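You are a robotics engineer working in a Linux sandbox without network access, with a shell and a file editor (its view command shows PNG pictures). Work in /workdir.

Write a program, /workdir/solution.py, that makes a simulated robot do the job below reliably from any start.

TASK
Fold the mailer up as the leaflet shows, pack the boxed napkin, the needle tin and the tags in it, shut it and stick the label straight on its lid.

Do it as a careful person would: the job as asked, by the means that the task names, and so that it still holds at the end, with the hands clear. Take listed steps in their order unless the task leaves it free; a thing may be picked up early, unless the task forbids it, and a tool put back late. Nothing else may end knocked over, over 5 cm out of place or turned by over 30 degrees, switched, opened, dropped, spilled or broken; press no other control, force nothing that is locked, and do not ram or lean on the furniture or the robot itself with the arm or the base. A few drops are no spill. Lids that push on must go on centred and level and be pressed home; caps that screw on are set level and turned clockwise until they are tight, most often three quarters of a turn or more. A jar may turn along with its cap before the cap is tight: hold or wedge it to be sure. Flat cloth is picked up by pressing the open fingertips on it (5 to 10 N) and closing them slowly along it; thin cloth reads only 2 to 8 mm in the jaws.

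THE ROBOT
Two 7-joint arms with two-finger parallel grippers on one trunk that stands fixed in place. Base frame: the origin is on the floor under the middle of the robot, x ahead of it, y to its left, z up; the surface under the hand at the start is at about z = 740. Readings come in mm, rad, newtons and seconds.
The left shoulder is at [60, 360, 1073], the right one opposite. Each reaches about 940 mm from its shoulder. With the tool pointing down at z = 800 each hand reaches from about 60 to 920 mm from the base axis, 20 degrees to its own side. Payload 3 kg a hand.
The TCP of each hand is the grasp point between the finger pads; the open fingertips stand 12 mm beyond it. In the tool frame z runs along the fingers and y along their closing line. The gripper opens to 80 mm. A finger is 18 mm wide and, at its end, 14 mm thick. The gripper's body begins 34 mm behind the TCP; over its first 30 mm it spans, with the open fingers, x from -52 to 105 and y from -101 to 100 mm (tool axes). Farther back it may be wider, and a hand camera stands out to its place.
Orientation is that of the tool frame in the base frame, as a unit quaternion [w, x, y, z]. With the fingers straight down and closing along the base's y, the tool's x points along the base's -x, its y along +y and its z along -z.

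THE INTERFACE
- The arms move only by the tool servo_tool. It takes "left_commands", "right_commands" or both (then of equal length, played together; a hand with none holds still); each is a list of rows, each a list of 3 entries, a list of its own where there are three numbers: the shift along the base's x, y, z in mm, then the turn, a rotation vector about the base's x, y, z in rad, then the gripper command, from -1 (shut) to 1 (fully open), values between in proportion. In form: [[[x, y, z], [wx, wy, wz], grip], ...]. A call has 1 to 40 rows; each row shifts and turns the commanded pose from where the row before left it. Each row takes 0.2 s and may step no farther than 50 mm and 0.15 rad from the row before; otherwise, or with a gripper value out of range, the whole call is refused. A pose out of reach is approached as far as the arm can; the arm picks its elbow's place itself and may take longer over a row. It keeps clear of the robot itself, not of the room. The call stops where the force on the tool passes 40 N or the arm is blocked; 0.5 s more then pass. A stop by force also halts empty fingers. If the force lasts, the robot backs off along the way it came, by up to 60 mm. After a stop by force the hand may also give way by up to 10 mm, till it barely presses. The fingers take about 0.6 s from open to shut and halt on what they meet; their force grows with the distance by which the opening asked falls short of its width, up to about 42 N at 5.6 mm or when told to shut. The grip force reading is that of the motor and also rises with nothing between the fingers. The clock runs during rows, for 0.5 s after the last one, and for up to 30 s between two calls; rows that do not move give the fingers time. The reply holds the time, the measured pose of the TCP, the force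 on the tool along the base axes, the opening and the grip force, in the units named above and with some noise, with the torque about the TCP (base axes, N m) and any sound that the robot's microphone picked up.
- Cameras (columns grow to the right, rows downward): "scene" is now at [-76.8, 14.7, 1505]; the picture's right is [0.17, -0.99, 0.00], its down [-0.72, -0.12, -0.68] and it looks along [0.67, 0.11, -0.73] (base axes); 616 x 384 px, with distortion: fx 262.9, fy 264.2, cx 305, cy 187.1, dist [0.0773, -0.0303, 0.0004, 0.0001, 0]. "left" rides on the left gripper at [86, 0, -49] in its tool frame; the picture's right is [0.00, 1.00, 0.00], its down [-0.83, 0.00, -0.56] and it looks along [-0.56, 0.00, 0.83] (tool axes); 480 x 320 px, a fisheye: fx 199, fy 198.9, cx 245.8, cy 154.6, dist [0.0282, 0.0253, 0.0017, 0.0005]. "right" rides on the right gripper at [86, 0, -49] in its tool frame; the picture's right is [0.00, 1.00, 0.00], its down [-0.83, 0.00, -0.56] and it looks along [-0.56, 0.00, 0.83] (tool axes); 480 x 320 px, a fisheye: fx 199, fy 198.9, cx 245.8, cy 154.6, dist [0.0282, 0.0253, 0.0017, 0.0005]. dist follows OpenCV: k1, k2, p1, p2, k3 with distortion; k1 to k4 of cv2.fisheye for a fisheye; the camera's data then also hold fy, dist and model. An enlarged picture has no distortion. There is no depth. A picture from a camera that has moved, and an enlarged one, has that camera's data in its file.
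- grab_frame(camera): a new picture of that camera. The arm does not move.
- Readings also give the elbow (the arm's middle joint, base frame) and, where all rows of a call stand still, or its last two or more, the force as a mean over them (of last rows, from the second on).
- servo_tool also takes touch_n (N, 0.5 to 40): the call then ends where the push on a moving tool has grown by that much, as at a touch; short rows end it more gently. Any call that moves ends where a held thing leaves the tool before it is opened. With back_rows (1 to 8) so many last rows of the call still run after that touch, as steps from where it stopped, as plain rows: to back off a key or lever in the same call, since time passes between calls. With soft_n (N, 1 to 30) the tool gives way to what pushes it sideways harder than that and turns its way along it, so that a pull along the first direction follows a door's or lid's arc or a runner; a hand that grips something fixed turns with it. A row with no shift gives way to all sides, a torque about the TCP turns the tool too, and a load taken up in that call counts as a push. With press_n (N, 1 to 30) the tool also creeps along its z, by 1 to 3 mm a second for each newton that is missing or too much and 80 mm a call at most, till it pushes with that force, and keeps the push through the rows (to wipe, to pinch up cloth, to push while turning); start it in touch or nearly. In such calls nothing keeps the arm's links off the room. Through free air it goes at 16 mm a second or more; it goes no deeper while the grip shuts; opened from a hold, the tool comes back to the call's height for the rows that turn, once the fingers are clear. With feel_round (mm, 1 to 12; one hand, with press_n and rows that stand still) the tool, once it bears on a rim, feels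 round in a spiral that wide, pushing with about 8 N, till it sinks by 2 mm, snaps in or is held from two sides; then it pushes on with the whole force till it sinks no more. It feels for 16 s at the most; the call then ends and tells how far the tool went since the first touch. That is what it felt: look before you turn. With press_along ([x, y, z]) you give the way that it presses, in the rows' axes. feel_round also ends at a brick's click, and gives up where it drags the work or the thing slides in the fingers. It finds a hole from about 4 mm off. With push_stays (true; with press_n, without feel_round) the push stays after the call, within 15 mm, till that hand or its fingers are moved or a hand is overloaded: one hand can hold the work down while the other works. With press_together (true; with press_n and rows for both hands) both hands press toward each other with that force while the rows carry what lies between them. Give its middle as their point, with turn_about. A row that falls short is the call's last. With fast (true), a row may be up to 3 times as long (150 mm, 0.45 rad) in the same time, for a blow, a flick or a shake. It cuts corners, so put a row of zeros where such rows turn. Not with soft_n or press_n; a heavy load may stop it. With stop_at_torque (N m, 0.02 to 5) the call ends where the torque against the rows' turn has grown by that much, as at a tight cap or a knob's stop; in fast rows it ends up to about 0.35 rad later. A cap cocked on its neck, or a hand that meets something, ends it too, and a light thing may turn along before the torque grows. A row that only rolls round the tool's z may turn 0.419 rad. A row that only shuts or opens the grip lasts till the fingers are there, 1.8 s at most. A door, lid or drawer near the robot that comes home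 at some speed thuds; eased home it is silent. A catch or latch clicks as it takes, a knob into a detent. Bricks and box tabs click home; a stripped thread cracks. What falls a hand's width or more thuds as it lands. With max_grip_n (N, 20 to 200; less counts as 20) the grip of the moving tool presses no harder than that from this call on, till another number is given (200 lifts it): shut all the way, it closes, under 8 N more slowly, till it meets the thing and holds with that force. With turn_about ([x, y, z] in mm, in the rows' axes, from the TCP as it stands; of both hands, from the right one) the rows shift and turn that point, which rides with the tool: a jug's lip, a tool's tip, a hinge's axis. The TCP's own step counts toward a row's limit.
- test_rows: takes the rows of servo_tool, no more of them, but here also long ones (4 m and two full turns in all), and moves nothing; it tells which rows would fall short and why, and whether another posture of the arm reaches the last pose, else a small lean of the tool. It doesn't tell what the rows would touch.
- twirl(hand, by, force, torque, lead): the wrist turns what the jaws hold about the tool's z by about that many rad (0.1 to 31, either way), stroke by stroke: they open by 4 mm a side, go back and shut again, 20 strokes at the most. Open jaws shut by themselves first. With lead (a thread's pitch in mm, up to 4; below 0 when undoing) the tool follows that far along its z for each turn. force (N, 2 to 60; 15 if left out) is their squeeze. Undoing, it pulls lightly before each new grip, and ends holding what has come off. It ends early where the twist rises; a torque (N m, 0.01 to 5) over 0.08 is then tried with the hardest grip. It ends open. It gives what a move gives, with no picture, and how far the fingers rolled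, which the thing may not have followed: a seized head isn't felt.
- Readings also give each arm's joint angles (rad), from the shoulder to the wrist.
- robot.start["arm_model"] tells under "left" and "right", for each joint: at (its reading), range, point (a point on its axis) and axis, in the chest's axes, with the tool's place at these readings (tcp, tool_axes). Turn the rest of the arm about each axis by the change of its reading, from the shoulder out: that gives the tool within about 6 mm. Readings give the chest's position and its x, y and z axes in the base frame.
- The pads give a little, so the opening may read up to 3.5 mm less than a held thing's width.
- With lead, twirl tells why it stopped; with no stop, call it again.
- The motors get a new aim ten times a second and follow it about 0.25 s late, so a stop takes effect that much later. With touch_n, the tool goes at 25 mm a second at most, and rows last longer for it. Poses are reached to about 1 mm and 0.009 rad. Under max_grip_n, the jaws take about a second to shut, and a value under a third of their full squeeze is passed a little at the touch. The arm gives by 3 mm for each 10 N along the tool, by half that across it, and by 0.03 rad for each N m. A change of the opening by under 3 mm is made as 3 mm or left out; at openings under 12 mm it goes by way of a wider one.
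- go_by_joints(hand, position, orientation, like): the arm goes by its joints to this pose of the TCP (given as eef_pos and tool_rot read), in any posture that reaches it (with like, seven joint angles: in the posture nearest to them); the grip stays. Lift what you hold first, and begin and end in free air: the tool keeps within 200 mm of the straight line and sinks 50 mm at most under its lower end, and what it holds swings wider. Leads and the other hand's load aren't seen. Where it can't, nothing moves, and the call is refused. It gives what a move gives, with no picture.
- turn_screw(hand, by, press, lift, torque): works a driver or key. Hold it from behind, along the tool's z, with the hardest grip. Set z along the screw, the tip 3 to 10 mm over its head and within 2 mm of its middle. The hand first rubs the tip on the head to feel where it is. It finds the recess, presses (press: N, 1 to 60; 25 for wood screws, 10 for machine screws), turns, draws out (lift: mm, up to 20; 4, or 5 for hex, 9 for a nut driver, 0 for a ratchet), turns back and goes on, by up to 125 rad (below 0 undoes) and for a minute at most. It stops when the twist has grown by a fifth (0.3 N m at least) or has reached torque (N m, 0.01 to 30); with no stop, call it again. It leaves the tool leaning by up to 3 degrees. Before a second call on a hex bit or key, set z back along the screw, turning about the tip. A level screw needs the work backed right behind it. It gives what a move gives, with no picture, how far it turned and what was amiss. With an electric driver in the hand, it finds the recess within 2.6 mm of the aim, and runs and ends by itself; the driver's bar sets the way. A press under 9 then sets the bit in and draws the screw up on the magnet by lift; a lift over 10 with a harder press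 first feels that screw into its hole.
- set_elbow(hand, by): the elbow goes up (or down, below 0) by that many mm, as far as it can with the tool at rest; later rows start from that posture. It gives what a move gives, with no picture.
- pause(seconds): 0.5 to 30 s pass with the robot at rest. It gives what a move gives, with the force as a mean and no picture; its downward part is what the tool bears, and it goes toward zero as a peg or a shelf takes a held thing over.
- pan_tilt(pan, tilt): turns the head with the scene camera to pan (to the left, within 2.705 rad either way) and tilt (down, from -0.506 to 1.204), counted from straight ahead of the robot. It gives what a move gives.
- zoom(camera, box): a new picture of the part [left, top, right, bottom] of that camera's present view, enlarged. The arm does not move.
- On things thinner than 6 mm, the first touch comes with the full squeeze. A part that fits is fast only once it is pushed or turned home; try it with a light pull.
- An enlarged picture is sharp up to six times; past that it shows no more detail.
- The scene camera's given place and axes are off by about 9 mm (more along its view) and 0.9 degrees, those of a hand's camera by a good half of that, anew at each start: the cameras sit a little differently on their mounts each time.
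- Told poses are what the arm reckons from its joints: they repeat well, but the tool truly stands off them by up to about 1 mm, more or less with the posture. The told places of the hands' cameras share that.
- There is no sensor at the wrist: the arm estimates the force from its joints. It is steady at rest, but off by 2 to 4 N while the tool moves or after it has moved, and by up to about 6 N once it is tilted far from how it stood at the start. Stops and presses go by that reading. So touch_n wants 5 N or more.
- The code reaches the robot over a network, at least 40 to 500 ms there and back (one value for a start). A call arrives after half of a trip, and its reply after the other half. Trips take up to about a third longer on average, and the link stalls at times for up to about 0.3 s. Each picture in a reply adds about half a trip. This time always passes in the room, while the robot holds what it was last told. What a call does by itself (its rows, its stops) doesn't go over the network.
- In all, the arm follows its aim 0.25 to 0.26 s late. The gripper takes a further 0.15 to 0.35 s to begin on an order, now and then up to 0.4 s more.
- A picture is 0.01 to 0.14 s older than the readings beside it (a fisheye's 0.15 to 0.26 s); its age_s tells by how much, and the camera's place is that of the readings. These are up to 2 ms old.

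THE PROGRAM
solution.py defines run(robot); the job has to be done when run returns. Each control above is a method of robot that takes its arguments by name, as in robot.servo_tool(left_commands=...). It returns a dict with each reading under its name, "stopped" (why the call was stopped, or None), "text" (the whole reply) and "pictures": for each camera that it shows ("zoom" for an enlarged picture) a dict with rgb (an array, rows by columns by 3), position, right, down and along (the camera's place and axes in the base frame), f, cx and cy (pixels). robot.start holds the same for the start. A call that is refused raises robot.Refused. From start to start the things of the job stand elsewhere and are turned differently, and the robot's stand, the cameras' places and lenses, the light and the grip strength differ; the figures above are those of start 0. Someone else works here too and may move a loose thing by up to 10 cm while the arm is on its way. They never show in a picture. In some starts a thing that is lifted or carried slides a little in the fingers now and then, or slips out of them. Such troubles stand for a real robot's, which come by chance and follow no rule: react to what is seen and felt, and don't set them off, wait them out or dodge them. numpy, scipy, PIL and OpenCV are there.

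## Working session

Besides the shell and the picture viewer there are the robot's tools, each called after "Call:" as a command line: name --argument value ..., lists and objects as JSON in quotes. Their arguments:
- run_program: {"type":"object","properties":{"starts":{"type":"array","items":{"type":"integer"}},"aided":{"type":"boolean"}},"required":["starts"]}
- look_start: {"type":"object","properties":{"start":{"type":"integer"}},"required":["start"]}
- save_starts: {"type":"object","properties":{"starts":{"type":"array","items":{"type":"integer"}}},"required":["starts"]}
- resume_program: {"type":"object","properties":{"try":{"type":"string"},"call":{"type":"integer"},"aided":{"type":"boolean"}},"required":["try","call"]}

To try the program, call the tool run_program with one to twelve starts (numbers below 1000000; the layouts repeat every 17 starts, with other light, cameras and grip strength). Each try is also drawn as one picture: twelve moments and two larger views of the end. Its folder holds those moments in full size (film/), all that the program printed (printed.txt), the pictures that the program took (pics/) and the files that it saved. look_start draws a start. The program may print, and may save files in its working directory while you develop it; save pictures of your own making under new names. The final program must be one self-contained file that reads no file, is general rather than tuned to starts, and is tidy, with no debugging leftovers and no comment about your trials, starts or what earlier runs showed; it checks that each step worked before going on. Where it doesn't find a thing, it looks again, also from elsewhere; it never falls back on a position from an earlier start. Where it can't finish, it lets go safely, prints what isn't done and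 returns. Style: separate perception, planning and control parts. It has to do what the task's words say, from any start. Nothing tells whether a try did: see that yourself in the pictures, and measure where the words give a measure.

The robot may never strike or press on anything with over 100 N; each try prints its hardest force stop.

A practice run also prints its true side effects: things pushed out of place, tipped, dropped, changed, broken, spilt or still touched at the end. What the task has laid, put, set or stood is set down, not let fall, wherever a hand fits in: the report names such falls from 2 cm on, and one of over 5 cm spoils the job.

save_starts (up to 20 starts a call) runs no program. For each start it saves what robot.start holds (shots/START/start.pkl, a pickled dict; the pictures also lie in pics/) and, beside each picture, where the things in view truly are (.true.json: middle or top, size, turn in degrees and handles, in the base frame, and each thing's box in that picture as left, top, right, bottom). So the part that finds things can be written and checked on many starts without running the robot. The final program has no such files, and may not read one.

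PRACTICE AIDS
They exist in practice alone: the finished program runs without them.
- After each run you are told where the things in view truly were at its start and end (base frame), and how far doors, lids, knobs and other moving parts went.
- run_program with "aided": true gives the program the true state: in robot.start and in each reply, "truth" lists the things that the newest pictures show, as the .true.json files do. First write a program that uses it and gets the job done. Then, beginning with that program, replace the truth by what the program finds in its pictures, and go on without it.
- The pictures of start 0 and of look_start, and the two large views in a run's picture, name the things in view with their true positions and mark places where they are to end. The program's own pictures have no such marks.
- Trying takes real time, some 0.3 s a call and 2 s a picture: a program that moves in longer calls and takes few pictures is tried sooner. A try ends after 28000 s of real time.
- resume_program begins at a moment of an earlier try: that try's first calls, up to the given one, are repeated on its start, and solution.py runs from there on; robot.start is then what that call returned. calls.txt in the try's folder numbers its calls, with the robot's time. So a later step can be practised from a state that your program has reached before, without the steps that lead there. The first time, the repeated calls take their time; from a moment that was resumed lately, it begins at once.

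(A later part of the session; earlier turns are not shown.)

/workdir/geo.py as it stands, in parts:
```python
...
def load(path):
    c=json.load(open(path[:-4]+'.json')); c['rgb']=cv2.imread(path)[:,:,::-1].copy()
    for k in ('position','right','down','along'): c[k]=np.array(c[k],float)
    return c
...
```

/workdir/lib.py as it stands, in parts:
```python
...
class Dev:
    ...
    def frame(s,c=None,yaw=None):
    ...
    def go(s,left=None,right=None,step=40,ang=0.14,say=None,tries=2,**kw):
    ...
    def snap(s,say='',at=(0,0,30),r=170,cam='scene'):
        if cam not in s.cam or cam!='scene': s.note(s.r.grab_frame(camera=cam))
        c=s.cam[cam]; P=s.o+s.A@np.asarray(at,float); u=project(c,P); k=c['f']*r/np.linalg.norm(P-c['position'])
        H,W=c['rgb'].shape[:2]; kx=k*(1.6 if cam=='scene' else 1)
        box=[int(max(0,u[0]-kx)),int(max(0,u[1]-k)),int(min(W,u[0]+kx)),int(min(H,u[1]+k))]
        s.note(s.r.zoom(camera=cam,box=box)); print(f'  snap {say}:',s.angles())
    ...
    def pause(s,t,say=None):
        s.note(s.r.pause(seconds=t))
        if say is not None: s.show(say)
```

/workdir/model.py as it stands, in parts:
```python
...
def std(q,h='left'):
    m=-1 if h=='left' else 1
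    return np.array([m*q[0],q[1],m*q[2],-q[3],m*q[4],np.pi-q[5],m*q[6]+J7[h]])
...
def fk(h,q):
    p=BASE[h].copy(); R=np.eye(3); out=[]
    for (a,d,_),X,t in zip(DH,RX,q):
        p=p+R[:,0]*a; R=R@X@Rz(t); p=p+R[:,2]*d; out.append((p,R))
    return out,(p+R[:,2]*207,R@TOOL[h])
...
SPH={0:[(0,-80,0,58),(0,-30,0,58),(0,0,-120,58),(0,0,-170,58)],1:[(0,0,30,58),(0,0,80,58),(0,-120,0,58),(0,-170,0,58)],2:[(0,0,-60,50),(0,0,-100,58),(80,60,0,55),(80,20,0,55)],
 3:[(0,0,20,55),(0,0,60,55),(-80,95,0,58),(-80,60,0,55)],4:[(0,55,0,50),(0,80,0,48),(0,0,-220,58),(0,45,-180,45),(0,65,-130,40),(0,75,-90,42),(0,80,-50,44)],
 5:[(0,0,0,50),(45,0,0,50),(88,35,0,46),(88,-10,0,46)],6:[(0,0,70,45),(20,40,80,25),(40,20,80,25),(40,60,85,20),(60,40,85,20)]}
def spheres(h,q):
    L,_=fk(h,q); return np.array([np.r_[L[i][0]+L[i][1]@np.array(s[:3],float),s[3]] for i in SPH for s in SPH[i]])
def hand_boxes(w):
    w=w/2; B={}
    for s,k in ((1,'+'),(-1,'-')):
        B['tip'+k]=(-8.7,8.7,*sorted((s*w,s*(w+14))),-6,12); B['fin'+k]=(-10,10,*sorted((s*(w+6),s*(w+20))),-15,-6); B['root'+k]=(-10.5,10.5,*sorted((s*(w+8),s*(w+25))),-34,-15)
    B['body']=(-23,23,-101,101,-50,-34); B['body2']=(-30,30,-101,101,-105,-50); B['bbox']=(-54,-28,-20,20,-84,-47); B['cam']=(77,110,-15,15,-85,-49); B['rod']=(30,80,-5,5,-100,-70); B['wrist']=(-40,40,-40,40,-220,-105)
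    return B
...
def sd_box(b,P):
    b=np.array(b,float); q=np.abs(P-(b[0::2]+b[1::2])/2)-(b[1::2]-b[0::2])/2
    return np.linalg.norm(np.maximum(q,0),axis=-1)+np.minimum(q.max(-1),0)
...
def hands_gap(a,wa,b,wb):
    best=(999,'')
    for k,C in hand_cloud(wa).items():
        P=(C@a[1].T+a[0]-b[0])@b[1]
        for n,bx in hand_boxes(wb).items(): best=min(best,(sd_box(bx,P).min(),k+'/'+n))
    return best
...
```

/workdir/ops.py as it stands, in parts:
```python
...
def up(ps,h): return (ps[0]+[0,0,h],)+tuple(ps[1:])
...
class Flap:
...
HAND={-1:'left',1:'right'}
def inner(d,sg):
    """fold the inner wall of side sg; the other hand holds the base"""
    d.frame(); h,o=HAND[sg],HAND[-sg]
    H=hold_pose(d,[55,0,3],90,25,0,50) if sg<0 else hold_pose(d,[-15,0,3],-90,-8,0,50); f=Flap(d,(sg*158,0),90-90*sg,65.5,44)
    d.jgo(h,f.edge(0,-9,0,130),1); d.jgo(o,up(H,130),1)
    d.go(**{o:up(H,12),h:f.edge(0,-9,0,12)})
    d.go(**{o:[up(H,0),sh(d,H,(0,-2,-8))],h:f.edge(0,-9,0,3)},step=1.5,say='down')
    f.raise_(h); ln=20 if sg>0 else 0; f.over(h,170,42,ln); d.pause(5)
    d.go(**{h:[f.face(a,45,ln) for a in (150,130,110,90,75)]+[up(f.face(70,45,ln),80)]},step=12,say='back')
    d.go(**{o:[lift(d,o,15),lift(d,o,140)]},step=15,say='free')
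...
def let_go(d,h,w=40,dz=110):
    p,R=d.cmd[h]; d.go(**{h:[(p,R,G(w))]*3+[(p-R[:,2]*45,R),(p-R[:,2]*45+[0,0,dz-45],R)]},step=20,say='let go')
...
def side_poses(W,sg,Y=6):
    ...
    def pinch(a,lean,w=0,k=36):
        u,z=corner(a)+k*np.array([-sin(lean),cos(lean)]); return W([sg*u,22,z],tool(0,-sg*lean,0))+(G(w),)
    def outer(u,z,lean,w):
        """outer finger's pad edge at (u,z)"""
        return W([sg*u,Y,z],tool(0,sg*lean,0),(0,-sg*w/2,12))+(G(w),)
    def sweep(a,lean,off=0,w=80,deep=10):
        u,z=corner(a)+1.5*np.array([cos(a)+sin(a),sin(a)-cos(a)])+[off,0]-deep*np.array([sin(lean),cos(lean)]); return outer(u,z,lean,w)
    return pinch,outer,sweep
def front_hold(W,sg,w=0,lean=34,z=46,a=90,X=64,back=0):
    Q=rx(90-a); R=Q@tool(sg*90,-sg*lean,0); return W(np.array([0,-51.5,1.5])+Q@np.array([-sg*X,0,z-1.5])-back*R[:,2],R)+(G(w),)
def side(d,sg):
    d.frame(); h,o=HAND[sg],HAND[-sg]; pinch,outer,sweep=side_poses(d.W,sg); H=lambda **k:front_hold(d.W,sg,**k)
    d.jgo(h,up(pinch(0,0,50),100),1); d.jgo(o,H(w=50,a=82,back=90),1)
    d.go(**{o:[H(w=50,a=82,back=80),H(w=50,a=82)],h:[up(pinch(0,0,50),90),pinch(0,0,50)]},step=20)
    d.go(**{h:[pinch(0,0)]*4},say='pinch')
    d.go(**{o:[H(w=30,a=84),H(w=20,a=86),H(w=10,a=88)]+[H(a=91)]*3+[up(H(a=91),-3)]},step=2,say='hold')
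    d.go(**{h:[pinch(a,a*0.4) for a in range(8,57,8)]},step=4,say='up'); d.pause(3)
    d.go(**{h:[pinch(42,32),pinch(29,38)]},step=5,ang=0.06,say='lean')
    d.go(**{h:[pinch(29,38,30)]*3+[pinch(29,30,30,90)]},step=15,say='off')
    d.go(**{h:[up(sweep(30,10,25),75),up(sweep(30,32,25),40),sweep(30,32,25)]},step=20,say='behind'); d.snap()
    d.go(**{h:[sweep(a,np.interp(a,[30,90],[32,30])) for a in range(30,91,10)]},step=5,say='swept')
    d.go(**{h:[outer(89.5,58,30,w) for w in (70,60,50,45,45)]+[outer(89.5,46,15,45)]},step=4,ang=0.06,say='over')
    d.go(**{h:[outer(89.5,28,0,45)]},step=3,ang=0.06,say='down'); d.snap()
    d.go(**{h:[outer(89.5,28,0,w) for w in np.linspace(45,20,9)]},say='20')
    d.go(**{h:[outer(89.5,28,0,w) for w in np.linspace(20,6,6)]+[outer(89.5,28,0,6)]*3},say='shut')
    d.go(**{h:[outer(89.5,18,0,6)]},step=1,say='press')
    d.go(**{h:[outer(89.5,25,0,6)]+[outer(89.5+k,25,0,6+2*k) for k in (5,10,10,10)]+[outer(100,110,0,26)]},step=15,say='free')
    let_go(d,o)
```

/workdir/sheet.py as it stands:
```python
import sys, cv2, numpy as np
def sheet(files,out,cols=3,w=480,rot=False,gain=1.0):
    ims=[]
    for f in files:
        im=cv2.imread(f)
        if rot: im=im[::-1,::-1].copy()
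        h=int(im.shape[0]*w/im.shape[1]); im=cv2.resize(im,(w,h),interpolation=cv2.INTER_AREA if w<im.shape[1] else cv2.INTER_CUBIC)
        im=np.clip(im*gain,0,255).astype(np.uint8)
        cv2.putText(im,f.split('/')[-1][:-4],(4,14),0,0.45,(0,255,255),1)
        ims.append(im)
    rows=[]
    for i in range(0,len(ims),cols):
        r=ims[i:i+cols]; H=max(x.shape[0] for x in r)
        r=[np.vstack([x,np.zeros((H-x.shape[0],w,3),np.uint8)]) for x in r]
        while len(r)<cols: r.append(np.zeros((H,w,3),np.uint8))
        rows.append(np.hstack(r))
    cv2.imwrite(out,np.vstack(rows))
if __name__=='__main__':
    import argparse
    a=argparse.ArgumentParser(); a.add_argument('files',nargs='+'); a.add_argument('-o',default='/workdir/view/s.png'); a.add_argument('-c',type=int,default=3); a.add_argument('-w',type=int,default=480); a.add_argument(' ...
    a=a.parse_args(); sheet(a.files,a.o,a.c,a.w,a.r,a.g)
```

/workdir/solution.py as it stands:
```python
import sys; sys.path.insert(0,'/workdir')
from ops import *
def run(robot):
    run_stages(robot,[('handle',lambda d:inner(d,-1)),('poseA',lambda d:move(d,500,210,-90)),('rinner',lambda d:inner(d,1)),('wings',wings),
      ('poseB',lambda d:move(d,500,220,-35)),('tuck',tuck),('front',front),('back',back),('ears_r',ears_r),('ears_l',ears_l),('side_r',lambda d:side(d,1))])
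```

```bash
cd /workdir && cat > gap.py <<'E'
from model import *
import json,sys
def detail(ql,qr,w=(0,0)):
    S={'left':spheres('left',ql),'right':spheres('right',qr)}; a,b=S['left'],S['right']; names=[f'{i}.{k}' for i in SPH for k in range(len(SPH[i]))]
    D=np.linalg.norm(a[:,None,:3]-b[None,:,:3],axis=-1)-a[:,None,3]-b[None,:,3]; i,j=np.unravel_index(D.argmin(),D.shape); out=[(D.min(),names[i]+'/'+names[j])]
    for h,q,o in (('left',ql,'right'),('right',qr,'left')):
        p,R=fk(h,q)[1]; P=(S[o][:,:3]-p)@R
        for n,bx in hand_boxes(0).items():
            if n in('body2','cam','bbox','rod'): g=sd_box(bx,P)-S[o][:,3]; out.append((g.min(),h[0]+n+'/'+names[g.argmin()]))
    g=hands_gap(fk('left',ql)[1],w[0],fk('right',qr)[1],w[1]); out.append(g)
    return ' '.join(f'{n}:{v:.0f}' for v,n in sorted(out)[:4])
if __name__=='__main__':
    L=json.loads(open('state/log.jsonl').readlines()[-1]); print(L['left'][6],L['right'][6]); print(detail(std(L['left'][6]),std(L['right'][6],'right')))
E
python3 gap.py; tail -3 runs/057_start13/calls.txt; ls runs/057_start13/film
```

```text
[0.794, 0.368, -0.721, 2.569, 1.377, 0.853, 0.449] [1.012, 0.846, -0.19, 1.395, -0.18, 1.288, 0.932]
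cam/body2:24 lcam/6.0:53 5.0/4.1:63 lrod/6.0:83
181 560.9 s servo_tool
182 561.3 s grab_frame
183 561.9 s zoom
00_363s.png
01_385s.png
02_407s.png
03_407s.png
04_429s.png
05_453s.png
06_484s.png
07_509s.png
08_538s.png
09_538s.png
10_561s.png
11_562s.png
```

View /workdir/runs/057_start13/film.png

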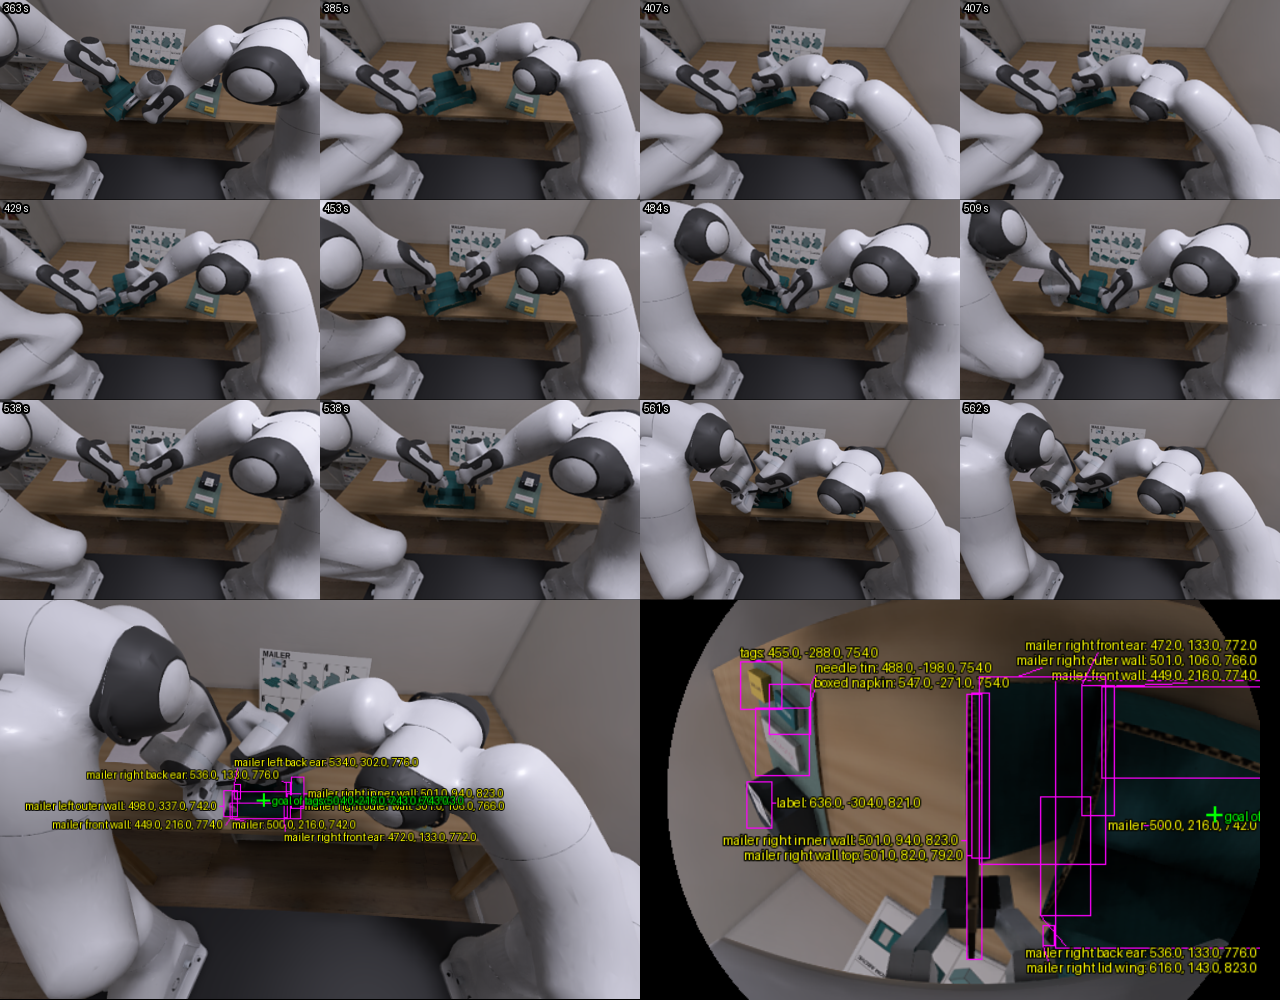

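```bash
cd /workdir && python3 - <<'E'
s=open('ops.py').read()
s=s.replace("a=90,X=64,back=0","a=90,X=48,back=0")
s=s.replace("[pinch(a,a*0.4) for a in range(8,57,8)]","[pinch(a,min(a*0.4,14)) for a in range(8,61,6)]")
s=s.replace("[pinch(42,32),pinch(29,38)]","[pinch(42,15),pinch(28,16)]")
s=s.replace("[pinch(29,38,30)]*3+[pinch(29,30,30,90)]","[pinch(28,16,30)]*3+[pinch(28,14,30,85)]")
s=s.replace("[up(sweep(30,10,25),75),up(sweep(30,32,25),40),sweep(30,32,25)]","[up(sweep(28,15,35),85),up(sweep(28,46,35),40),sweep(28,46,35)]")
s=s.replace("[sweep(a,np.interp(a,[30,90],[32,30])) for a in range(30,91,10)]","[sweep(a,np.interp(a,[30,90],[46,30])) for a in (28,40,50,60,70,80,90)]")
open('ops.py','w').write(s)
E
```

```text
(no output)
```

Call:
resume_program --try "056_start13" --call 173 --aided true

```text
start 13: the program ran to its end; ended at 600 s after 23 calls; force stops 0; side effects: none; picture: runs/058_start13/film.png
truly, at the start (base frame, mm): mailer middle [556.0, 215.0, 741.0], turned -70.0 degrees; boxed napkin middle [547.0, -271.0, 754.0], turned -108.0 degrees; mailer inside top [559.0, 216.0, 743.0], turned -70.0 degrees; needle tin middle [488.0, -198.0, 754.0], turned -115.0 degrees; tags middle [455.0, -288.0, 754.0], turned -106.0 degrees; label middle [636.0, -304.0, 821.0], turned -110.0 degrees; label feeder middle [679.0, -319.0, 783.0], turned -110.0 degrees; mailer back wall middle [635.0, 243.0, 741.0], turned to -0.0 degrees (shut 90.0, open 0.0); order board middle [589.0, -286.0, 743.0], turned -110.0 degrees; mailer right outer wall middle [596.0, 101.0, 741.0], turned to -0.0 degrees (shut 90.0, open 0.0); mailer front wall middle [477.0, 186.0, 741.0], turned to 0.0 degrees (shut 90.0, open 0.0); mailer right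 back ear middle [669.0, 141.0, 741.0], turned to 0.0 degrees (shut 90.0, open 0.0); mailer right front ear middle [514.0, 86.0, 741.0], turned to -0.0 degrees (shut 90.0, open 0.0); mailer right wall top middle [608.0, 67.0, 741.0], turned to -0.0 degrees (shut 90.0, open 0.0); mailer right inner wall middle [620.0, 34.0, 741.0], turned to -0.0 degrees (shut 90.0, open 0.0); mailer left outer wall middle [515.0, 329.0, 741.0], turned to -0.0 degrees (shut 90.0, open 0.0)
truly, at the end (base frame, mm): mailer middle [501.0, 215.0, 741.0], turned -90.0 degrees; boxed napkin middle [547.0, -271.0, 754.0], turned -108.0 degrees; mailer inside top [505.0, 215.0, 743.0], turned -90.0 degrees; needle tin middle [488.0, -198.0, 754.0], turned -115.0 degrees; tags middle [455.0, -288.0, 754.0], turned -106.0 degrees; label middle [636.0, -304.0, 821.0], turned -110.0 degrees; mailer right inner wall middle [502.0, 116.0, 807.0], turned to 87.0 degrees (shut 90.0, open 0.0); mailer right wall top middle [502.0, 86.0, 796.0], turned to 27.8 degrees (shut 90.0, open 0.0); mailer right back ear middle [536.0, 129.0, 776.0], turned to 86.0 degrees (shut 90.0, open 0.0); mailer right front ear middle [473.0, 130.0, 772.0], turned to 89.9 degrees (shut 90.0, open 0.0); mailer right outer wall middle [502.0, 106.0, 767.0], turned to 51.4 degrees (shut 90.0, open 0.0); mailer right lid wing middle [615.0, 141.0, 825.0], turned to 96.7 degrees (shut 90.0, open 0.0); mailer left front ear middle [472.0, 298.0, 772.0], turned to 94.7 degrees (shut 90.0, open 0.0); mailer back wall middle [558.0, 215.0, 774.0], turned to 80.6 degrees (shut 90.0, open 0.0); mailer front wall middle [450.0, 215.0, 774.0], turned to 91.2 degrees (shut 90.0, open 0.0); mailer left back ear middle [535.0, 300.0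, 776.0], turned to 90.0 degrees (shut 90.0, open 0.0)
truly, parts that move: mailer back wall turns from 90 (shut) to 0 (open) degrees: -0 at the start, -0 to 81.1 on the way, 80.6 at the end; mailer right outer wall turns from 90 (shut) to 0 (open) degrees: -0 at the start, -0 to 90.7 on the way, 51.4 at the end; mailer front wall turns from 90 (shut) to 0 (open) degrees: 0 at the start, 0 to 91.6 on the way, 91.2 at the end; mailer right back ear turns from 90 (shut) to 0 (open) degrees: 0 at the start, 0 to 93.5 on the way, 86 at the end; mailer right front ear turns from 90 (shut) to 0 (open) degrees: -0 at the start, -0 to 102.9 on the way, 89.9 at the end; mailer right wall top turns from 90 (shut) to 0 (open) degrees: -0 at the start, -1 to 59.8 on the way, 27.8 at the end; mailer right inner wall turns from 90 (shut) to 0 (open) degrees: -0 at the start, -0 to 133.3 on the way, 87 at the end; mailer left outer wall turns from 90 (shut) to 0 (open) degrees: -0 at the start, -0 to 0.3 on the way, 0.3 at the end
  jgo right t=540 [0.79, 0.45, -0.06, 1.94, 0.04, 0.75, 0.7] (0,0,0) None
  jgo left t=543 [0.79, -0.08, -0.83, 2.78, 1.11, 0.61, 0.5] (0,-1,0) None
pinch    t=548 | r lag(0,0,0) F(-3,0,2) w3 | F=74 lI=90 lbe=90 lfe=95 rI=90 rbe=94 rfe=95 M(0,0,2) y-90 t0
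hold     t=550 | l lag(0,0,3) F(2,-2,9) w3 | F=92 lI=90 lbe=90 lfe=95 rI=89 rbe=94 rfe=95 M(0,0,2) y-90 t0
up       t=556 | r lag(0,0,-1) F(0,1,0) w3 | F=92 lbe=90 lfe=95 rI=49 rO=56 rW=97 rbe=94 rfe=95 M(0,0,2) y-90 t0
lean     t=562 | r lag(0,0,0) F(-3,0,0) w3 | F=92 lbe=90 lfe=95 rI=78 rO=28 rW=97 rbe=94 rfe=95 M(0,0,2) y-90 t0
off      t=565 | r lag(0,0,0) F(1,-1,0) w30 | F=91 lI=90 lbe=90 lfe=95 rI=78 rO=28 rW=97 rbe=94 M(0,1,1) y-90 t0
behind   t=568 | r lag(-1,0,0) F(-3,0,1) w80 | F=91 lI=90 lbe=90 lfe=95 rI=83 rO=23 rbe=94 rfe=95 M(0,1,2) y-90 t0
  snap : F=91 lI=90 lbe=90 lfe=95 rI=83 rO=23 rbe=94 rfe=95 M(0,1,1) y-90 t0
swept    t=575 | r lag(2,1,-1) F(4,0,1) w80 | B=81 F=91 lbe=90 lfe=95 rI=83 rO=91 rbe=94 rfe=103 M(-2,2,2) y-89 t0
over     t=579 | r lag(0,0,0) F(-1,-1,2) w45 | B=80 F=91 lbe=90 lfe=95 rI=110 rO=89 rT=3 rbe=94 rfe=96 M(-2,2,1) y-89 t0
down     t=582 | r lag(0,0,0) F(-2,0,2) w45 | B=81 F=91 lbe=90 lfe=95 rI=133 rO=89 rT=5 rbe=89 rfe=96 M(-1,1,2) y-89 t0
  snap : B=81 F=91 lbe=90 lfe=95 rI=133 rO=89 rT=5 rbe=89 rfe=96 M(-1,1,2) y-89 t0
20       t=585 | r lag(-1,0,0) F(-3,-1,0) w21 | B=81 F=91 lbe=90 lfe=95 rI=130 rO=90 rT=31 rbe=90 rfe=92 M(0,1,1) y-90 t0
shut     t=588 | r lag(0,0,0) F(-5,-2,2) w9 | B=81 F=91 lbe=90 lfe=95 rI=123 rO=90 rT=55 rbe=90 rfe=90 M(1,1,2) y-90 t0
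press    t=591 | r lag(0,1,7) F(3,-6,16) w9 | B=81 F=91 lbe=90 lfe=95 rI=120 rO=90 rT=60 rbe=90 rfe=90 M(1,2,1) y-90 t0
free     t=594 | r lag(0,0,1) F(-2,1,0) w26 | F=91 lbe=90 lfe=95 rI=87 rO=52 rT=28 rW=97 rbe=86 rfe=90 M(1,1,1) y-90 t0
let go   t=598 | l lag(0,0,0) F(2,-1,1) w40 | B=81 F=91 lbe=90 lfe=95 rI=87 rO=51 rT=28 rW=97 rbe=86 rfe=90 M(1,1,1) y-90 t0
== mark side_r t=599.6 B=81 F=91 lbe=90 lfe=95 rI=87 rO=51 rT=28 rW=97 rbe=86 rfe=90 M(1,1,1) y-90 t0
  snap : B=81 F=91 lbe=90 lfe=95 rI=87 rO=51 rT=28 rW=97 rbe=86 rfe=90 M(1,1,1) y-90 t0
```

```bash
cd /workdir && python3 - <<'E'
s=open('ops.py').read()
i=s.index("    d.go(**{h:[outer(89.5,28,0,w) for w in np.linspace(45,20,9)]}")
s=s[:i]+'''def lock(d,sg):
    d.frame(); h,o=HAND[sg],HAND[-sg]; pinch,outer,sweep=side_poses(d.W,sg)
    d.go(**{h:[outer(90,28,0,w) for w in np.linspace(45,14,9)]+[outer(90,28,0,14)]*2},say='14')
    for z in (20,16,13,11): d.go(**{h:[outer(90,z,0,14)]},step=1,say=f'press{z}')
    d.snap(cam=h,at=(sg*84,-30,50),r=50)
    d.go(**{h:[outer(90,11,0,6)]*4},say='shut')
    d.go(**{h:[outer(90,25,0,6)]},step=2,say='up')
    d.go(**{h:[outer(89.5+k,25,0,6+2*k) for k in (5,10,10,10)]+[outer(100,110,0,26)]},step=15,say='free')
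    let_go(d,o)
'''
s=s.replace("say='behind'); d.snap()","say='behind')").replace("say='down'); d.snap()","say='down')")
open('ops.py','w').write(s)
t=open('solution.py').read().replace("('side_r',lambda d:side(d,1))","('side_r',lambda d:side(d,1)),('lock_r',lambda d:lock(d,1))"); open('solution.py','w').write(t)
E
```

```text
(no output)
```

Call:
resume_program --try "056_start13" --call 173 --aided true

```text
start 13: the program ran to its end; ended at 608 s after 28 calls; force stops 0; side effects: none; picture: runs/059_start13/film.png
truly, at the start (base frame, mm): mailer middle [556.0, 215.0, 741.0], turned -70.0 degrees; boxed napkin middle [547.0, -271.0, 754.0], turned -108.0 degrees; mailer inside top [559.0, 216.0, 743.0], turned -70.0 degrees; needle tin middle [488.0, -198.0, 754.0], turned -115.0 degrees; tags middle [455.0, -288.0, 754.0], turned -106.0 degrees; label middle [636.0, -304.0, 821.0], turned -110.0 degrees; label feeder middle [679.0, -319.0, 783.0], turned -110.0 degrees; mailer back wall middle [635.0, 243.0, 741.0], turned to -0.0 degrees (shut 90.0, open 0.0); order board middle [589.0, -286.0, 743.0], turned -110.0 degrees; mailer right outer wall middle [596.0, 101.0, 741.0], turned to -0.0 degrees (shut 90.0, open 0.0); mailer front wall middle [477.0, 186.0, 741.0], turned to 0.0 degrees (shut 90.0, open 0.0); mailer right back ear middle [669.0, 141.0, 741.0], turned to 0.0 degrees (shut 90.0, open 0.0); mailer right front ear middle [514.0, 86.0, 741.0], turned to -0.0 degrees (shut 90.0, open 0.0); mailer right wall top middle [608.0, 67.0, 741.0], turned to -0.0 degrees (shut 90.0, open 0.0); mailer right inner wall middle [620.0, 34.0, 741.0], turned to -0.0 degrees (shut 90.0, open 0.0); mailer left outer wall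 middle [515.0, 329.0, 741.0], turned to -0.0 degrees (shut 90.0, open 0.0)
truly, at the end (base frame, mm): mailer middle [501.0, 216.0, 741.0], turned -90.0 degrees; boxed napkin middle [547.0, -271.0, 754.0], turned -108.0 degrees; mailer inside top [505.0, 216.0, 743.0], turned -90.0 degrees; needle tin middle [488.0, -198.0, 754.0], turned -115.0 degrees; tags middle [455.0, -288.0, 754.0], turned -106.0 degrees; label middle [636.0, -304.0, 821.0], turned -110.0 degrees; mailer right inner wall middle [501.0, 117.0, 807.0], turned to 84.9 degrees (shut 90.0, open 0.0); mailer right wall top middle [502.0, 87.0, 796.0], turned to 29.7 degrees (shut 90.0, open 0.0); mailer right back ear middle [536.0, 130.0, 776.0], turned to 86.0 degrees (shut 90.0, open 0.0); mailer right front ear middle [473.0, 131.0, 772.0], turned to 89.9 degrees (shut 90.0, open 0.0); mailer right outer wall middle [502.0, 107.0, 767.0], turned to 51.5 degrees (shut 90.0, open 0.0); mailer right lid wing middle [615.0, 142.0, 825.0], turned to 96.7 degrees (shut 90.0, open 0.0); mailer left front ear middle [472.0, 299.0, 772.0], turned to 94.7 degrees (shut 90.0, open 0.0); mailer back wall middle [558.0, 216.0, 774.0], turned to 80.4 degrees (shut 90.0, open 0.0); mailer front wall middle [450.0, 216.0, 774.0], turned to 91.2 degrees (shut 90.0, open 0.0); mailer left back ear middle [535.0, 301.0, 776.0], turned to 90.0 degrees (shut 90.0, open 0.0)
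truly, parts that move: mailer back wall turns from 90 (shut) to 0 (open) degrees: -0 at the start, -0 to 81.1 on the way, 80.4 at the end; mailer right outer wall turns from 90 (shut) to 0 (open) degrees: -0 at the start, -0 to 90.7 on the way, 51.5 at the end; mailer front wall turns from 90 (shut) to 0 (open) degrees: 0 at the start, 0 to 91.6 on the way, 91.2 at the end; mailer right back ear turns from 90 (shut) to 0 (open) degrees: 0 at the start, 0 to 93.5 on the way, 86 at the end; mailer right front ear turns from 90 (shut) to 0 (open) degrees: -0 at the start, -0 to 100.5 on the way, 89.9 at the end; mailer right wall top turns from 90 (shut) to 0 (open) degrees: -0 at the start, -1 to 60.4 on the way, 29.7 at the end; mailer right inner wall turns from 90 (shut) to 0 (open) degrees: -0 at the start, -0 to 133.5 on the way, 84.9 at the end; mailer left outer wall turns from 90 (shut) to 0 (open) degrees: -0 at the start, -0 to 0.3 on the way, 0.3 at the end
-1,0) None
pinch    t=548 | r lag(0,0,0) F(-3,0,2) w3 | F=74 lI=90 lbe=90 lfe=95 rI=90 rbe=94 rfe=95 M(0,0,2) y-90 t0
hold     t=550 | l lag(0,0,3) F(2,-2,9) w3 | F=92 lI=90 lbe=90 lfe=95 rI=89 rbe=94 rfe=95 M(0,0,2) y-90 t0
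up       t=556 | r lag(0,0,-1) F(0,1,0) w3 | F=92 lbe=90 lfe=95 rI=49 rO=56 rW=97 rbe=94 rfe=95 M(0,0,2) y-90 t0
lean     t=562 | r lag(0,0,0) F(-3,0,0) w3 | F=92 lbe=90 lfe=95 rI=78 rO=28 rW=97 rbe=94 rfe=95 M(0,0,2) y-90 t0
off      t=565 | r lag(0,0,0) F(1,-1,0) w30 | F=91 lI=90 lbe=90 lfe=95 rI=78 rO=28 rW=97 rbe=94 M(0,1,1) y-90 t0
behind   t=568 | r lag(-1,0,0) F(-3,0,1) w80 | F=91 lI=90 lbe=90 lfe=95 rI=83 rO=23 rbe=94 rfe=95 M(0,1,2) y-90 t0
swept    t=574 | r lag(2,1,0) F(3,2,0) w80 | B=81 F=91 lbe=90 lfe=95 rI=83 rO=91 rbe=94 rfe=100 M(-1,1,2) y-89 t0
over     t=578 | r lag(1,0,3) F(-3,1,-1) w45 | B=80 F=91 lbe=90 lfe=95 rI=106 rO=88 rT=5 rbe=94 rfe=96 M(-2,1,1) y-89 t0
down     t=580 | r lag(0,0,0) F(-2,-1,1) w45 | B=80 F=91 lbe=90 lfe=95 rI=134 rO=89 rT=5 rbe=89 rfe=96 M(-2,1,1) y-89 t0
== mark side_r t=581.7 B=80 F=91 lbe=90 lfe=95 rI=133 rO=89 rT=5 rbe=89 rfe=96 M(-2,1,1) y-89 t0
14       t=585 | r lag(0,0,0) F(-1,1,0) w15 | B=81 F=91 lbe=90 lfe=95 rI=124 rO=90 rT=46 rbe=90 rfe=91 M(1,0,2) y-89 t0
press20  t=588 | r lag(0,0,5) F(3,-4,10) w15 | B=81 F=91 lbe=90 lfe=95 rI=123 rO=90 rT=48 rbe=90 rfe=91 M(1,0,1) y-89 t0
press16  t=590 | r lag(0,1,9) F(6,-5,17) w15 | B=81 F=91 lbe=90 lfe=95 rI=122 rO=90 rT=49 rbe=90 rfe=91 M(1,0,1) y-89 t0
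press13  t=591 | r lag(-1,1,12) F(8,-7,23) w16 | B=81 F=91 lbe=90 lfe=95 rI=118 rO=90 rT=53 rbe=90 rfe=92 M(1,0,1) y-89 t0
press11  t=592 | r lag(-1,1,14) F(8,-7,25) w16 | B=81 F=91 lbe=90 lfe=95 rI=115 rO=90 rT=55 rbe=90 rfe=92 M(1,1,1) y-89 t0
  snap : B=81 F=91 lbe=90 lfe=95 rI=115 rO=90 rT=56 rbe=90 rfe=92 M(1,1,1) y-89 t0
shut     t=595 | r lag(-2,2,13) F(5,-5,24) w9 | B=81 F=91 lbe=90 lfe=95 rI=119 rO=90 rT=60 rbe=90 rfe=90 M(0,1,1) y-89 t0
up       t=598 | r lag(0,0,-1) F(-3,1,0) w9 | B=81 F=91 lbe=90 lfe=95 rI=119 rO=90 rT=60 rbe=90 rfe=90 M(2,0,1) y-90 t0
free     t=601 | r lag(0,0,0) F(-3,0,0) w26 | F=91 lbe=90 lfe=95 rI=85 rO=52 rT=30 rW=97 rbe=86 rfe=90 M(2,0,2) y-90 t0
let go   t=605 | l lag(0,0,0) F(2,-1,0) w40 | B=80 F=91 lbe=90 lfe=95 rI=85 rO=52 rT=30 rW=97 rbe=86 rfe=90 M(2,0,1) y-90 t0
== mark lock_r t=606.1 B=80 F=91 lbe=90 lfe=95 rI=85 rO=52 rT=30 rW=97 rbe=86 rfe=90 M(2,0,1) y-90 t0
  snap : B=80 F=91 lbe=90 lfe=95 rI=85 rO=52 rT=30 rW=97 rbe=86 rfe=90 M(2,0,1) y-90 t0
```

```bash
cd /workdir && ls runs/059_start13/pics | grep zoom | grep png; grep pause runs/059_start13/calls.txt | tail -3; python3 sheet.py $(ls runs/059_start13/pics/*zoom.png | tail -2) -w 640 -c 2 -g 1.6
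```

```text
250_zoom.png
258_zoom.png
180 559.8 s pause
187 581.7 s pause
199 606.1 s pause
```

View /workdir/view/s.png

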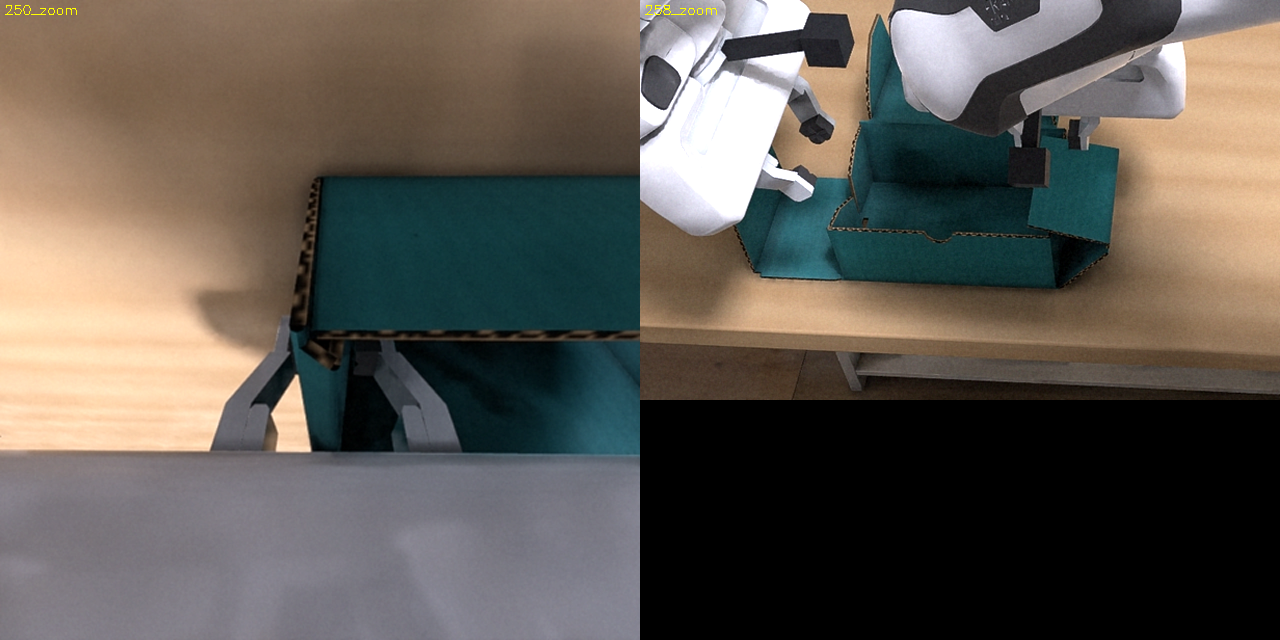

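```bash
cd /workdir && python3 - <<'E'
s=open('ops.py').read()
i=s.index("def lock(d,sg)")
s=s[:i]+'''def lock(d,sg):
    d.frame(); h,o=HAND[sg],HAND[-sg]; pinch,outer,sweep=side_poses(d.W,sg)
    d.go(**{h:[outer(90,28,0,w) for w in np.linspace(45,13,9)]+[outer(90,28,0,13)]*2},say='13')
    C=lambda u,z,w:outer(u+w/2,z,0,w)
    d.go(**{h:[C(83.5,13,13)]},step=1,say=f'press')
    d.go(**{h:[C(83.5,13,21)]*3},step=1,say=f'open')
    for u,z in ((80,12),(77,11),(74,10)): d.go(**{h:[C(u,z,21)]},step=1,say=f'in{u}')
    for w in (16,12,6): d.go(**{h:[C(76,10,w)]*3},step=1,say=f'w{w}')
    d.go(**{h:[C(84,24,6)]},step=2,say='up')
    d.go(**{h:[C(84,25,w) for w in (16,26,26,26)]+[C(87,110,26)]},step=15,say='free')
    let_go(d,o)
'''
open('ops.py','w').write(s)
E
python3 - <<'E'
import json,glob
T=json.load(open(sorted(glob.glob('/workdir/shots/13/pics/*scene.true.json'))[0]))
for t in (T if isinstance(T,list) else T['things']):
    if 'right' in t['name'] and ('wall' in t['name']): print({k:v for k,v in t.items() if k!='box'})
E
```

```text
{'name': 'mailer right outer wall', 'centre': [596.0, 101.0, 741.0], 'moves': 'turns', 'axis': [-0.94, -0.34, 0.0], 'pivot': [585.0, 131.0, 741.0], 'now': -0.0, 'shut_open': [90.0, 0.0]}
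{'name': 'mailer right wall top', 'centre': [608.0, 67.0, 741.0], 'moves': 'turns', 'axis': [-0.94, -0.34, 0.0], 'pivot': [607.0, 70.0, 741.0], 'now': -0.0, 'shut_open': [90.0, 0.0]}
{'name': 'mailer right inner wall', 'centre': [620.0, 34.0, 741.0], 'handles': [[628.0, 11.0, 741.0]], 'moves': 'turns', 'axis': [-0.94, -0.34, 0.0], 'pivot': [609.0, 64.0, 741.0], 'now': -0.0, 'shut_open': [90.0, 0.0]}
```

Call:
resume_program --try "059_start13" --call 187 --aided true

```text
start 13: the program ran to its end; ended at 615 s after 15 calls; force stops 0; side effects: none; picture: runs/060_start13/film.png
truly, at the start (base frame, mm): mailer middle [556.0, 215.0, 741.0], turned -70.0 degrees; boxed napkin middle [547.0, -271.0, 754.0], turned -108.0 degrees; mailer inside top [559.0, 216.0, 743.0], turned -70.0 degrees; needle tin middle [488.0, -198.0, 754.0], turned -115.0 degrees; tags middle [455.0, -288.0, 754.0], turned -106.0 degrees; label middle [636.0, -304.0, 821.0], turned -110.0 degrees; label feeder middle [679.0, -319.0, 783.0], turned -110.0 degrees; mailer back wall middle [635.0, 243.0, 741.0], turned to -0.0 degrees (shut 90.0, open 0.0); order board middle [589.0, -286.0, 743.0], turned -110.0 degrees; mailer right outer wall middle [596.0, 101.0, 741.0], turned to -0.0 degrees (shut 90.0, open 0.0); mailer front wall middle [477.0, 186.0, 741.0], turned to 0.0 degrees (shut 90.0, open 0.0); mailer right back ear middle [669.0, 141.0, 741.0], turned to 0.0 degrees (shut 90.0, open 0.0); mailer right front ear middle [514.0, 86.0, 741.0], turned to -0.0 degrees (shut 90.0, open 0.0); mailer right wall top middle [608.0, 67.0, 741.0], turned to -0.0 degrees (shut 90.0, open 0.0); mailer right inner wall middle [620.0, 34.0, 741.0], turned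 to -0.0 degrees (shut 90.0, open 0.0); mailer left outer wall middle [515.0, 329.0, 741.0], turned to -0.0 degrees (shut 90.0, open 0.0)
truly, at the end (base frame, mm): mailer middle [501.0, 217.0, 741.0], turned -90.0 degrees; boxed napkin middle [547.0, -271.0, 754.0], turned -108.0 degrees; mailer inside top [505.0, 217.0, 743.0], turned -90.0 degrees; needle tin middle [488.0, -198.0, 754.0], turned -115.0 degrees; tags middle [455.0, -288.0, 754.0], turned -106.0 degrees; label middle [636.0, -304.0, 821.0], turned -110.0 degrees; mailer right inner wall middle [501.0, 119.0, 807.0], turned to 76.8 degrees (shut 90.0, open 0.0); mailer right wall top middle [502.0, 88.0, 796.0], turned to 38.2 degrees (shut 90.0, open 0.0); mailer right back ear middle [535.0, 130.0, 775.0], turned to 85.8 degrees (shut 90.0, open 0.0); mailer right front ear middle [473.0, 131.0, 772.0], turned to 89.5 degrees (shut 90.0, open 0.0); mailer right outer wall middle [501.0, 108.0, 767.0], turned to 51.7 degrees (shut 90.0, open 0.0); mailer right lid wing middle [613.0, 143.0, 826.0], turned to 96.7 degrees (shut 90.0, open 0.0); mailer left front ear middle [472.0, 300.0, 772.0], turned to 94.7 degrees (shut 90.0, open 0.0); mailer back wall middle [557.0, 217.0, 774.0], turned to 81.7 degrees (shut 90.0, open 0.0); mailer front wall middle [450.0, 216.0, 774.0], turned to 91.2 degrees (shut 90.0, open 0.0); mailer left back ear middle [534.0, 302.0, 775.0], turned to 90.0 degrees (shut 90.0, open 0.0)
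truly, parts that move: mailer back wall turns from 90 (shut) to 0 (open) degrees: -0 at the start, -0 to 82.2 on the way, 81.7 at the end; mailer right outer wall turns from 90 (shut) to 0 (open) degrees: -0 at the start, -0 to 90.7 on the way, 51.7 at the end; mailer front wall turns from 90 (shut) to 0 (open) degrees: 0 at the start, 0 to 91.6 on the way, 91.2 at the end; mailer right back ear turns from 90 (shut) to 0 (open) degrees: 0 at the start, 0 to 93.5 on the way, 85.8 at the end; mailer right front ear turns from 90 (shut) to 0 (open) degrees: -0 at the start, -0 to 100.5 on the way, 89.5 at the end; mailer right wall top turns from 90 (shut) to 0 (open) degrees: -0 at the start, -1 to 79.2 on the way, 38.2 at the end; mailer right inner wall turns from 90 (shut) to 0 (open) degrees: -0 at the start, -0 to 133.5 on the way, 76.8 at the end; mailer left outer wall turns from 90 (shut) to 0 (open) degrees: -0 at the start, -0 to 0.3 on the way, 0.3 at the end
13       t=585 | r lag(-1,0,1) F(-1,-1,0) w14 | B=81 F=91 lbe=90 lfe=95 rI=124 rO=90 rT=47 rbe=90 rfe=91 M(1,0,2) y-89 t0
press    t=589 | r lag(0,1,12) F(7,-7,22) w14 | B=81 F=91 lbe=90 lfe=95 rI=119 rO=90 rT=53 rbe=90 rfe=91 M(1,0,1) y-89 t0
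open     t=592 | r lag(0,1,13) F(-3,-1,1) w21 | B=81 F=91 lbe=90 lfe=95 rI=123 rO=90 rT=44 rbe=90 rfe=91 M(1,1,1) y-89 t0
in80     t=594 | r lag(0,1,11) F(6,-8,22) w21 | B=81 F=91 lbe=90 lfe=95 rI=96 rO=90 rT=70 rbe=90 rfe=94 M(1,1,1) y-89 t0
in77     t=595 | r lag(2,2,12) F(11,-7,24) w21 | B=81 F=91 lbe=90 lfe=95 rI=92 rO=90 rT=74 rbe=90 rfe=95 M(0,1,1) y-89 t0
in74     t=597 | r lag(4,2,12) F(15,-8,27) w21 | B=81 F=91 lbe=90 lfe=95 rI=89 rO=90 rT=77 rbe=91 rfe=96 M(-1,1,1) y-89 t0
w16      t=599 | r lag(3,3,12) F(11,-6,24) w20 | B=82 F=91 lbe=90 lfe=95 rI=88 rO=90 rT=79 rbe=90 rfe=94 M(-1,1,1) y-89 t0
w12      t=601 | r lag(3,3,12) F(12,-6,25) w19 | B=82 F=91 lbe=90 lfe=95 rI=89 rO=90 rT=79 rbe=90 rfe=93 M(-1,1,1) y-89 t0
w6       t=602 | r lag(4,3,12) F(13,-6,24) w18 | B=82 F=91 lbe=90 lfe=95 rI=90 rO=90 rT=79 rbe=90 rfe=93 M(-1,1,1) y-89 t0
up       t=605 | r lag(1,1,0) F(1,2,-1) w9 | B=82 F=91 lbe=90 lfe=95 rI=112 rO=90 rT=68 rbe=90 rfe=90 M(0,0,2) y-90 t0
free     t=608 | r lag(0,0,2) F(-1,-1,1) w26 | F=91 lbe=90 lfe=95 rI=77 rO=52 rT=38 rW=97 rbe=86 rfe=90 M(1,0,1) y-90 t0
let go   t=612 | l lag(-1,0,0) F(2,-1,2) w40 | B=82 F=91 lbe=90 lfe=95 rI=77 rO=52 rT=38 rW=97 rbe=86 rfe=90 M(1,0,1) y-90 t0
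== mark lock_r t=613.9 B=82 F=91 lbe=90 lfe=95 rI=77 rO=52 rT=38 rW=97 rbe=86 rfe=90 M(1,0,1) y-90 t0
  snap : B=82 F=91 lbe=90 lfe=95 rI=77 rO=52 rT=38 rW=97 rbe=86 rfe=90 M(1,0,1) y-90 t0
```

```bash
cd /workdir && python3 - <<'E'
s=open('ops.py').read()
i=s.index("def lock(d,sg)")
s=s[:i]+'''def lock(d,sg):
    d.frame(); h,o=HAND[sg],HAND[-sg]; pinch,outer,sweep=side_poses(d.W,sg)
    d.go(**{h:[outer(90,28,0,w) for w in np.linspace(45,21,6)]+[outer(91,28,0,21)]*2},say='21')
    C=lambda u,z,w:outer(u+w/2,z,0,w)
    d.go(**{h:[C(81,19,21),C(78,14,21),C(74,8,21)]},step=1,say=f'press'); d.pause(5)
    d.go(**{h:[C(81,21,21)]},step=1,say=f'ease')
    d.go(**{h:[C(84,21,w) for w in (16,12,12,12)]},step=1,say=f'w12')
    for u,z in ((83,14),(82,10),(81,7)): d.go(**{h:[C(u,z,12)]},step=1,say=f'z{z}')
    d.go(**{h:[C(84,7,6)]*4},step=1,say=f'w6')
    d.go(**{h:[C(84,24,6)]},step=2,say='up')
    d.go(**{h:[C(84,25,w) for w in (16,26,26,26)]+[C(87,110,26)]},step=15,say='free')
    let_go(d,o)
'''
open('ops.py','w').write(s)
E
```

```text
(no output)
```

Call:
resume_program --try "059_start13" --call 187 --aided true

```text
start 13: the program ran to its end; ended at 603 s after 10 calls; force stops 2, the hardest at 42 N; side effects: mailer front is still touched; mailer right side is still touched; mailer right inner is still touched; mailer right roll is still touched; picture: runs/061_start13/film.png
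truly, at the start (base frame, mm): mailer middle [556.0, 215.0, 741.0], turned -70.0 degrees; boxed napkin middle [547.0, -271.0, 754.0], turned -108.0 degrees; mailer inside top [559.0, 216.0, 743.0], turned -70.0 degrees; needle tin middle [488.0, -198.0, 754.0], turned -115.0 degrees; tags middle [455.0, -288.0, 754.0], turned -106.0 degrees; label middle [636.0, -304.0, 821.0], turned -110.0 degrees; label feeder middle [679.0, -319.0, 783.0], turned -110.0 degrees; mailer back wall middle [635.0, 243.0, 741.0], turned to -0.0 degrees (shut 90.0, open 0.0); order board middle [589.0, -286.0, 743.0], turned -110.0 degrees; mailer right outer wall middle [596.0, 101.0, 741.0], turned to -0.0 degrees (shut 90.0, open 0.0); mailer front wall middle [477.0, 186.0, 741.0], turned to 0.0 degrees (shut 90.0, open 0.0); mailer right back ear middle [669.0, 141.0, 741.0], turned to 0.0 degrees (shut 90.0, open 0.0); mailer right front ear middle [514.0, 86.0, 741.0], turned to -0.0 degrees (shut 90.0, open 0.0); mailer right wall top middle [608.0, 67.0, 741.0], turned to -0.0 degrees (shut 90.0, open 0.0); mailer right inner wall middle [620.0, 34.0, 741.0], turned to -0.0 degrees (shut 90.0, open 0.0); mailer left outer wall middle [515.0, 329.0, 741.0], turned to -0.0 degrees (shut 90.0, open 0.0)
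truly, at the end (base frame, mm): mailer middle [504.0, 222.0, 741.0], turned -89.0 degrees; mailer inside top [508.0, 222.0, 743.0], turned -89.0 degrees; mailer right inner wall middle [506.0, 147.0, 781.0], turned to 119.1 degrees (shut 90.0, open 0.0); mailer right outer wall middle [506.0, 133.0, 774.0], turned to 90.4 degrees (shut 90.0, open 0.0); mailer right wall top middle [506.0, 136.0, 809.0], turned to 44.9 degrees (shut 90.0, open 0.0); mailer right front ear middle [477.0, 137.0, 772.0], turned to 92.9 degrees (shut 90.0, open 0.0); mailer left front ear middle [473.0, 304.0, 772.0], turned to 94.7 degrees (shut 90.0, open 0.0); mailer front wall middle [453.0, 220.0, 774.0], turned to 90.2 degrees (shut 90.0, open 0.0); mailer left back ear middle [536.0, 307.0, 776.0], turned to 90.0 degrees (shut 90.0, open 0.0); mailer back wall middle [561.0, 223.0, 774.0], turned to 80.2 degrees (shut 90.0, open 0.0); mailer left outer wall middle [501.0, 342.0, 742.0], turned to 0.3 degrees (shut 90.0, open 0.0); mailer left inner wall middle [500.0, 382.0, 774.0], turned to 89.7 degrees (shut 90.0, open 0.0); mailer lid middle [616.0, 224.0, 801.0], turned to -85.3 degrees (shut 90.0, open 0.0); mailer left lid wing middle [616.0, 301.0, 825.0], turned to 90.2 degrees (shut 90.0, open 0.0); mailer tuck flap middle [679.0, 226.0, 822.0], turned to 66.7 degrees (shut 90.0, open 0.0); order board middle [589.0, -286.0, 743.0], turned -110.0 degrees
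truly, parts that move: mailer back wall turns from 90 (shut) to 0 (open) degrees: -0 at the start, -0 to 80.6 on the way, 80.2 at the end; mailer right outer wall turns from 90 (shut) to 0 (open) degrees: -0 at the start, -0 to 90.5 on the way, 90.4 at the end; mailer front wall turns from 90 (shut) to 0 (open) degrees: 0 at the start, 0 to 91.2 on the way, 90.2 at the end; mailer right back ear turns from 90 (shut) to 0 (open) degrees: 0 at the start, 0 to 0 on the way, 0 at the end; mailer right front ear turns from 90 (shut) to 0 (open) degrees: -0 at the start, -0 to 95.6 on the way, 92.9 at the end; mailer right wall top turns from 90 (shut) to 0 (open) degrees: -0 at the start, -0 to 55.6 on the way, 44.9 at the end; mailer right inner wall turns from 90 (shut) to 0 (open) degrees: -0 at the start, -0 to 133.1 on the way, 119.1 at the end; mailer left outer wall turns from 90 (shut) to 0 (open) degrees: -0 at the start, -0 to 0.3 on the way, 0.3 at the end
21       t=584 | r lag(-1,0,1) F(-3,-1,0) w21 | B=80 F=91 Lid=-86 Tuck=67 lI=90 lW=90 lbe=90 lfe=95 rI=129 rO=90 rT=32 rfe=92 M(1,0,2) y-90 t0
    ! ['stopped in row 4 (right hand): the held thing left the tool; the commanded pose is now the measured one']
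    ! ['stopped in row 22 (right hand): the force on the tool passed its limit at 42 N ']
    ! ['stopped in row 2 (right hand): the force on the tool passed its limit at 40 N ']
press    t=602 | r lag(0,0,0) F(2,0,7) w21 | B=80 F=90 Lid=-85 Tuck=67 lI=90 lW=90 lbe=90 lfe=95 rI=119 rO=90 rT=45 rfe=93 M(-3,3,1) y-89 t0
ABORT    t=602 | l lag(0,0,0) F(-1,-1,3) w3 | r lag(0,0,0) F(2,0,7) w21 | B=80 F=90 Lid=-85 Tuck=67 lI=90 lW=90 lbe=90 lfe=95 rI=119 rO=90 rT=45 rfe=93 M(-3,3,1) y-89 t0
  snap : B=80 F=90 Lid=-85 Tuck=67 lI=90 lW=90 lbe=90 lfe=95 rI=119 rO=90 rT=45 rfe=93 M(-4,3,1) y-89 t0
```

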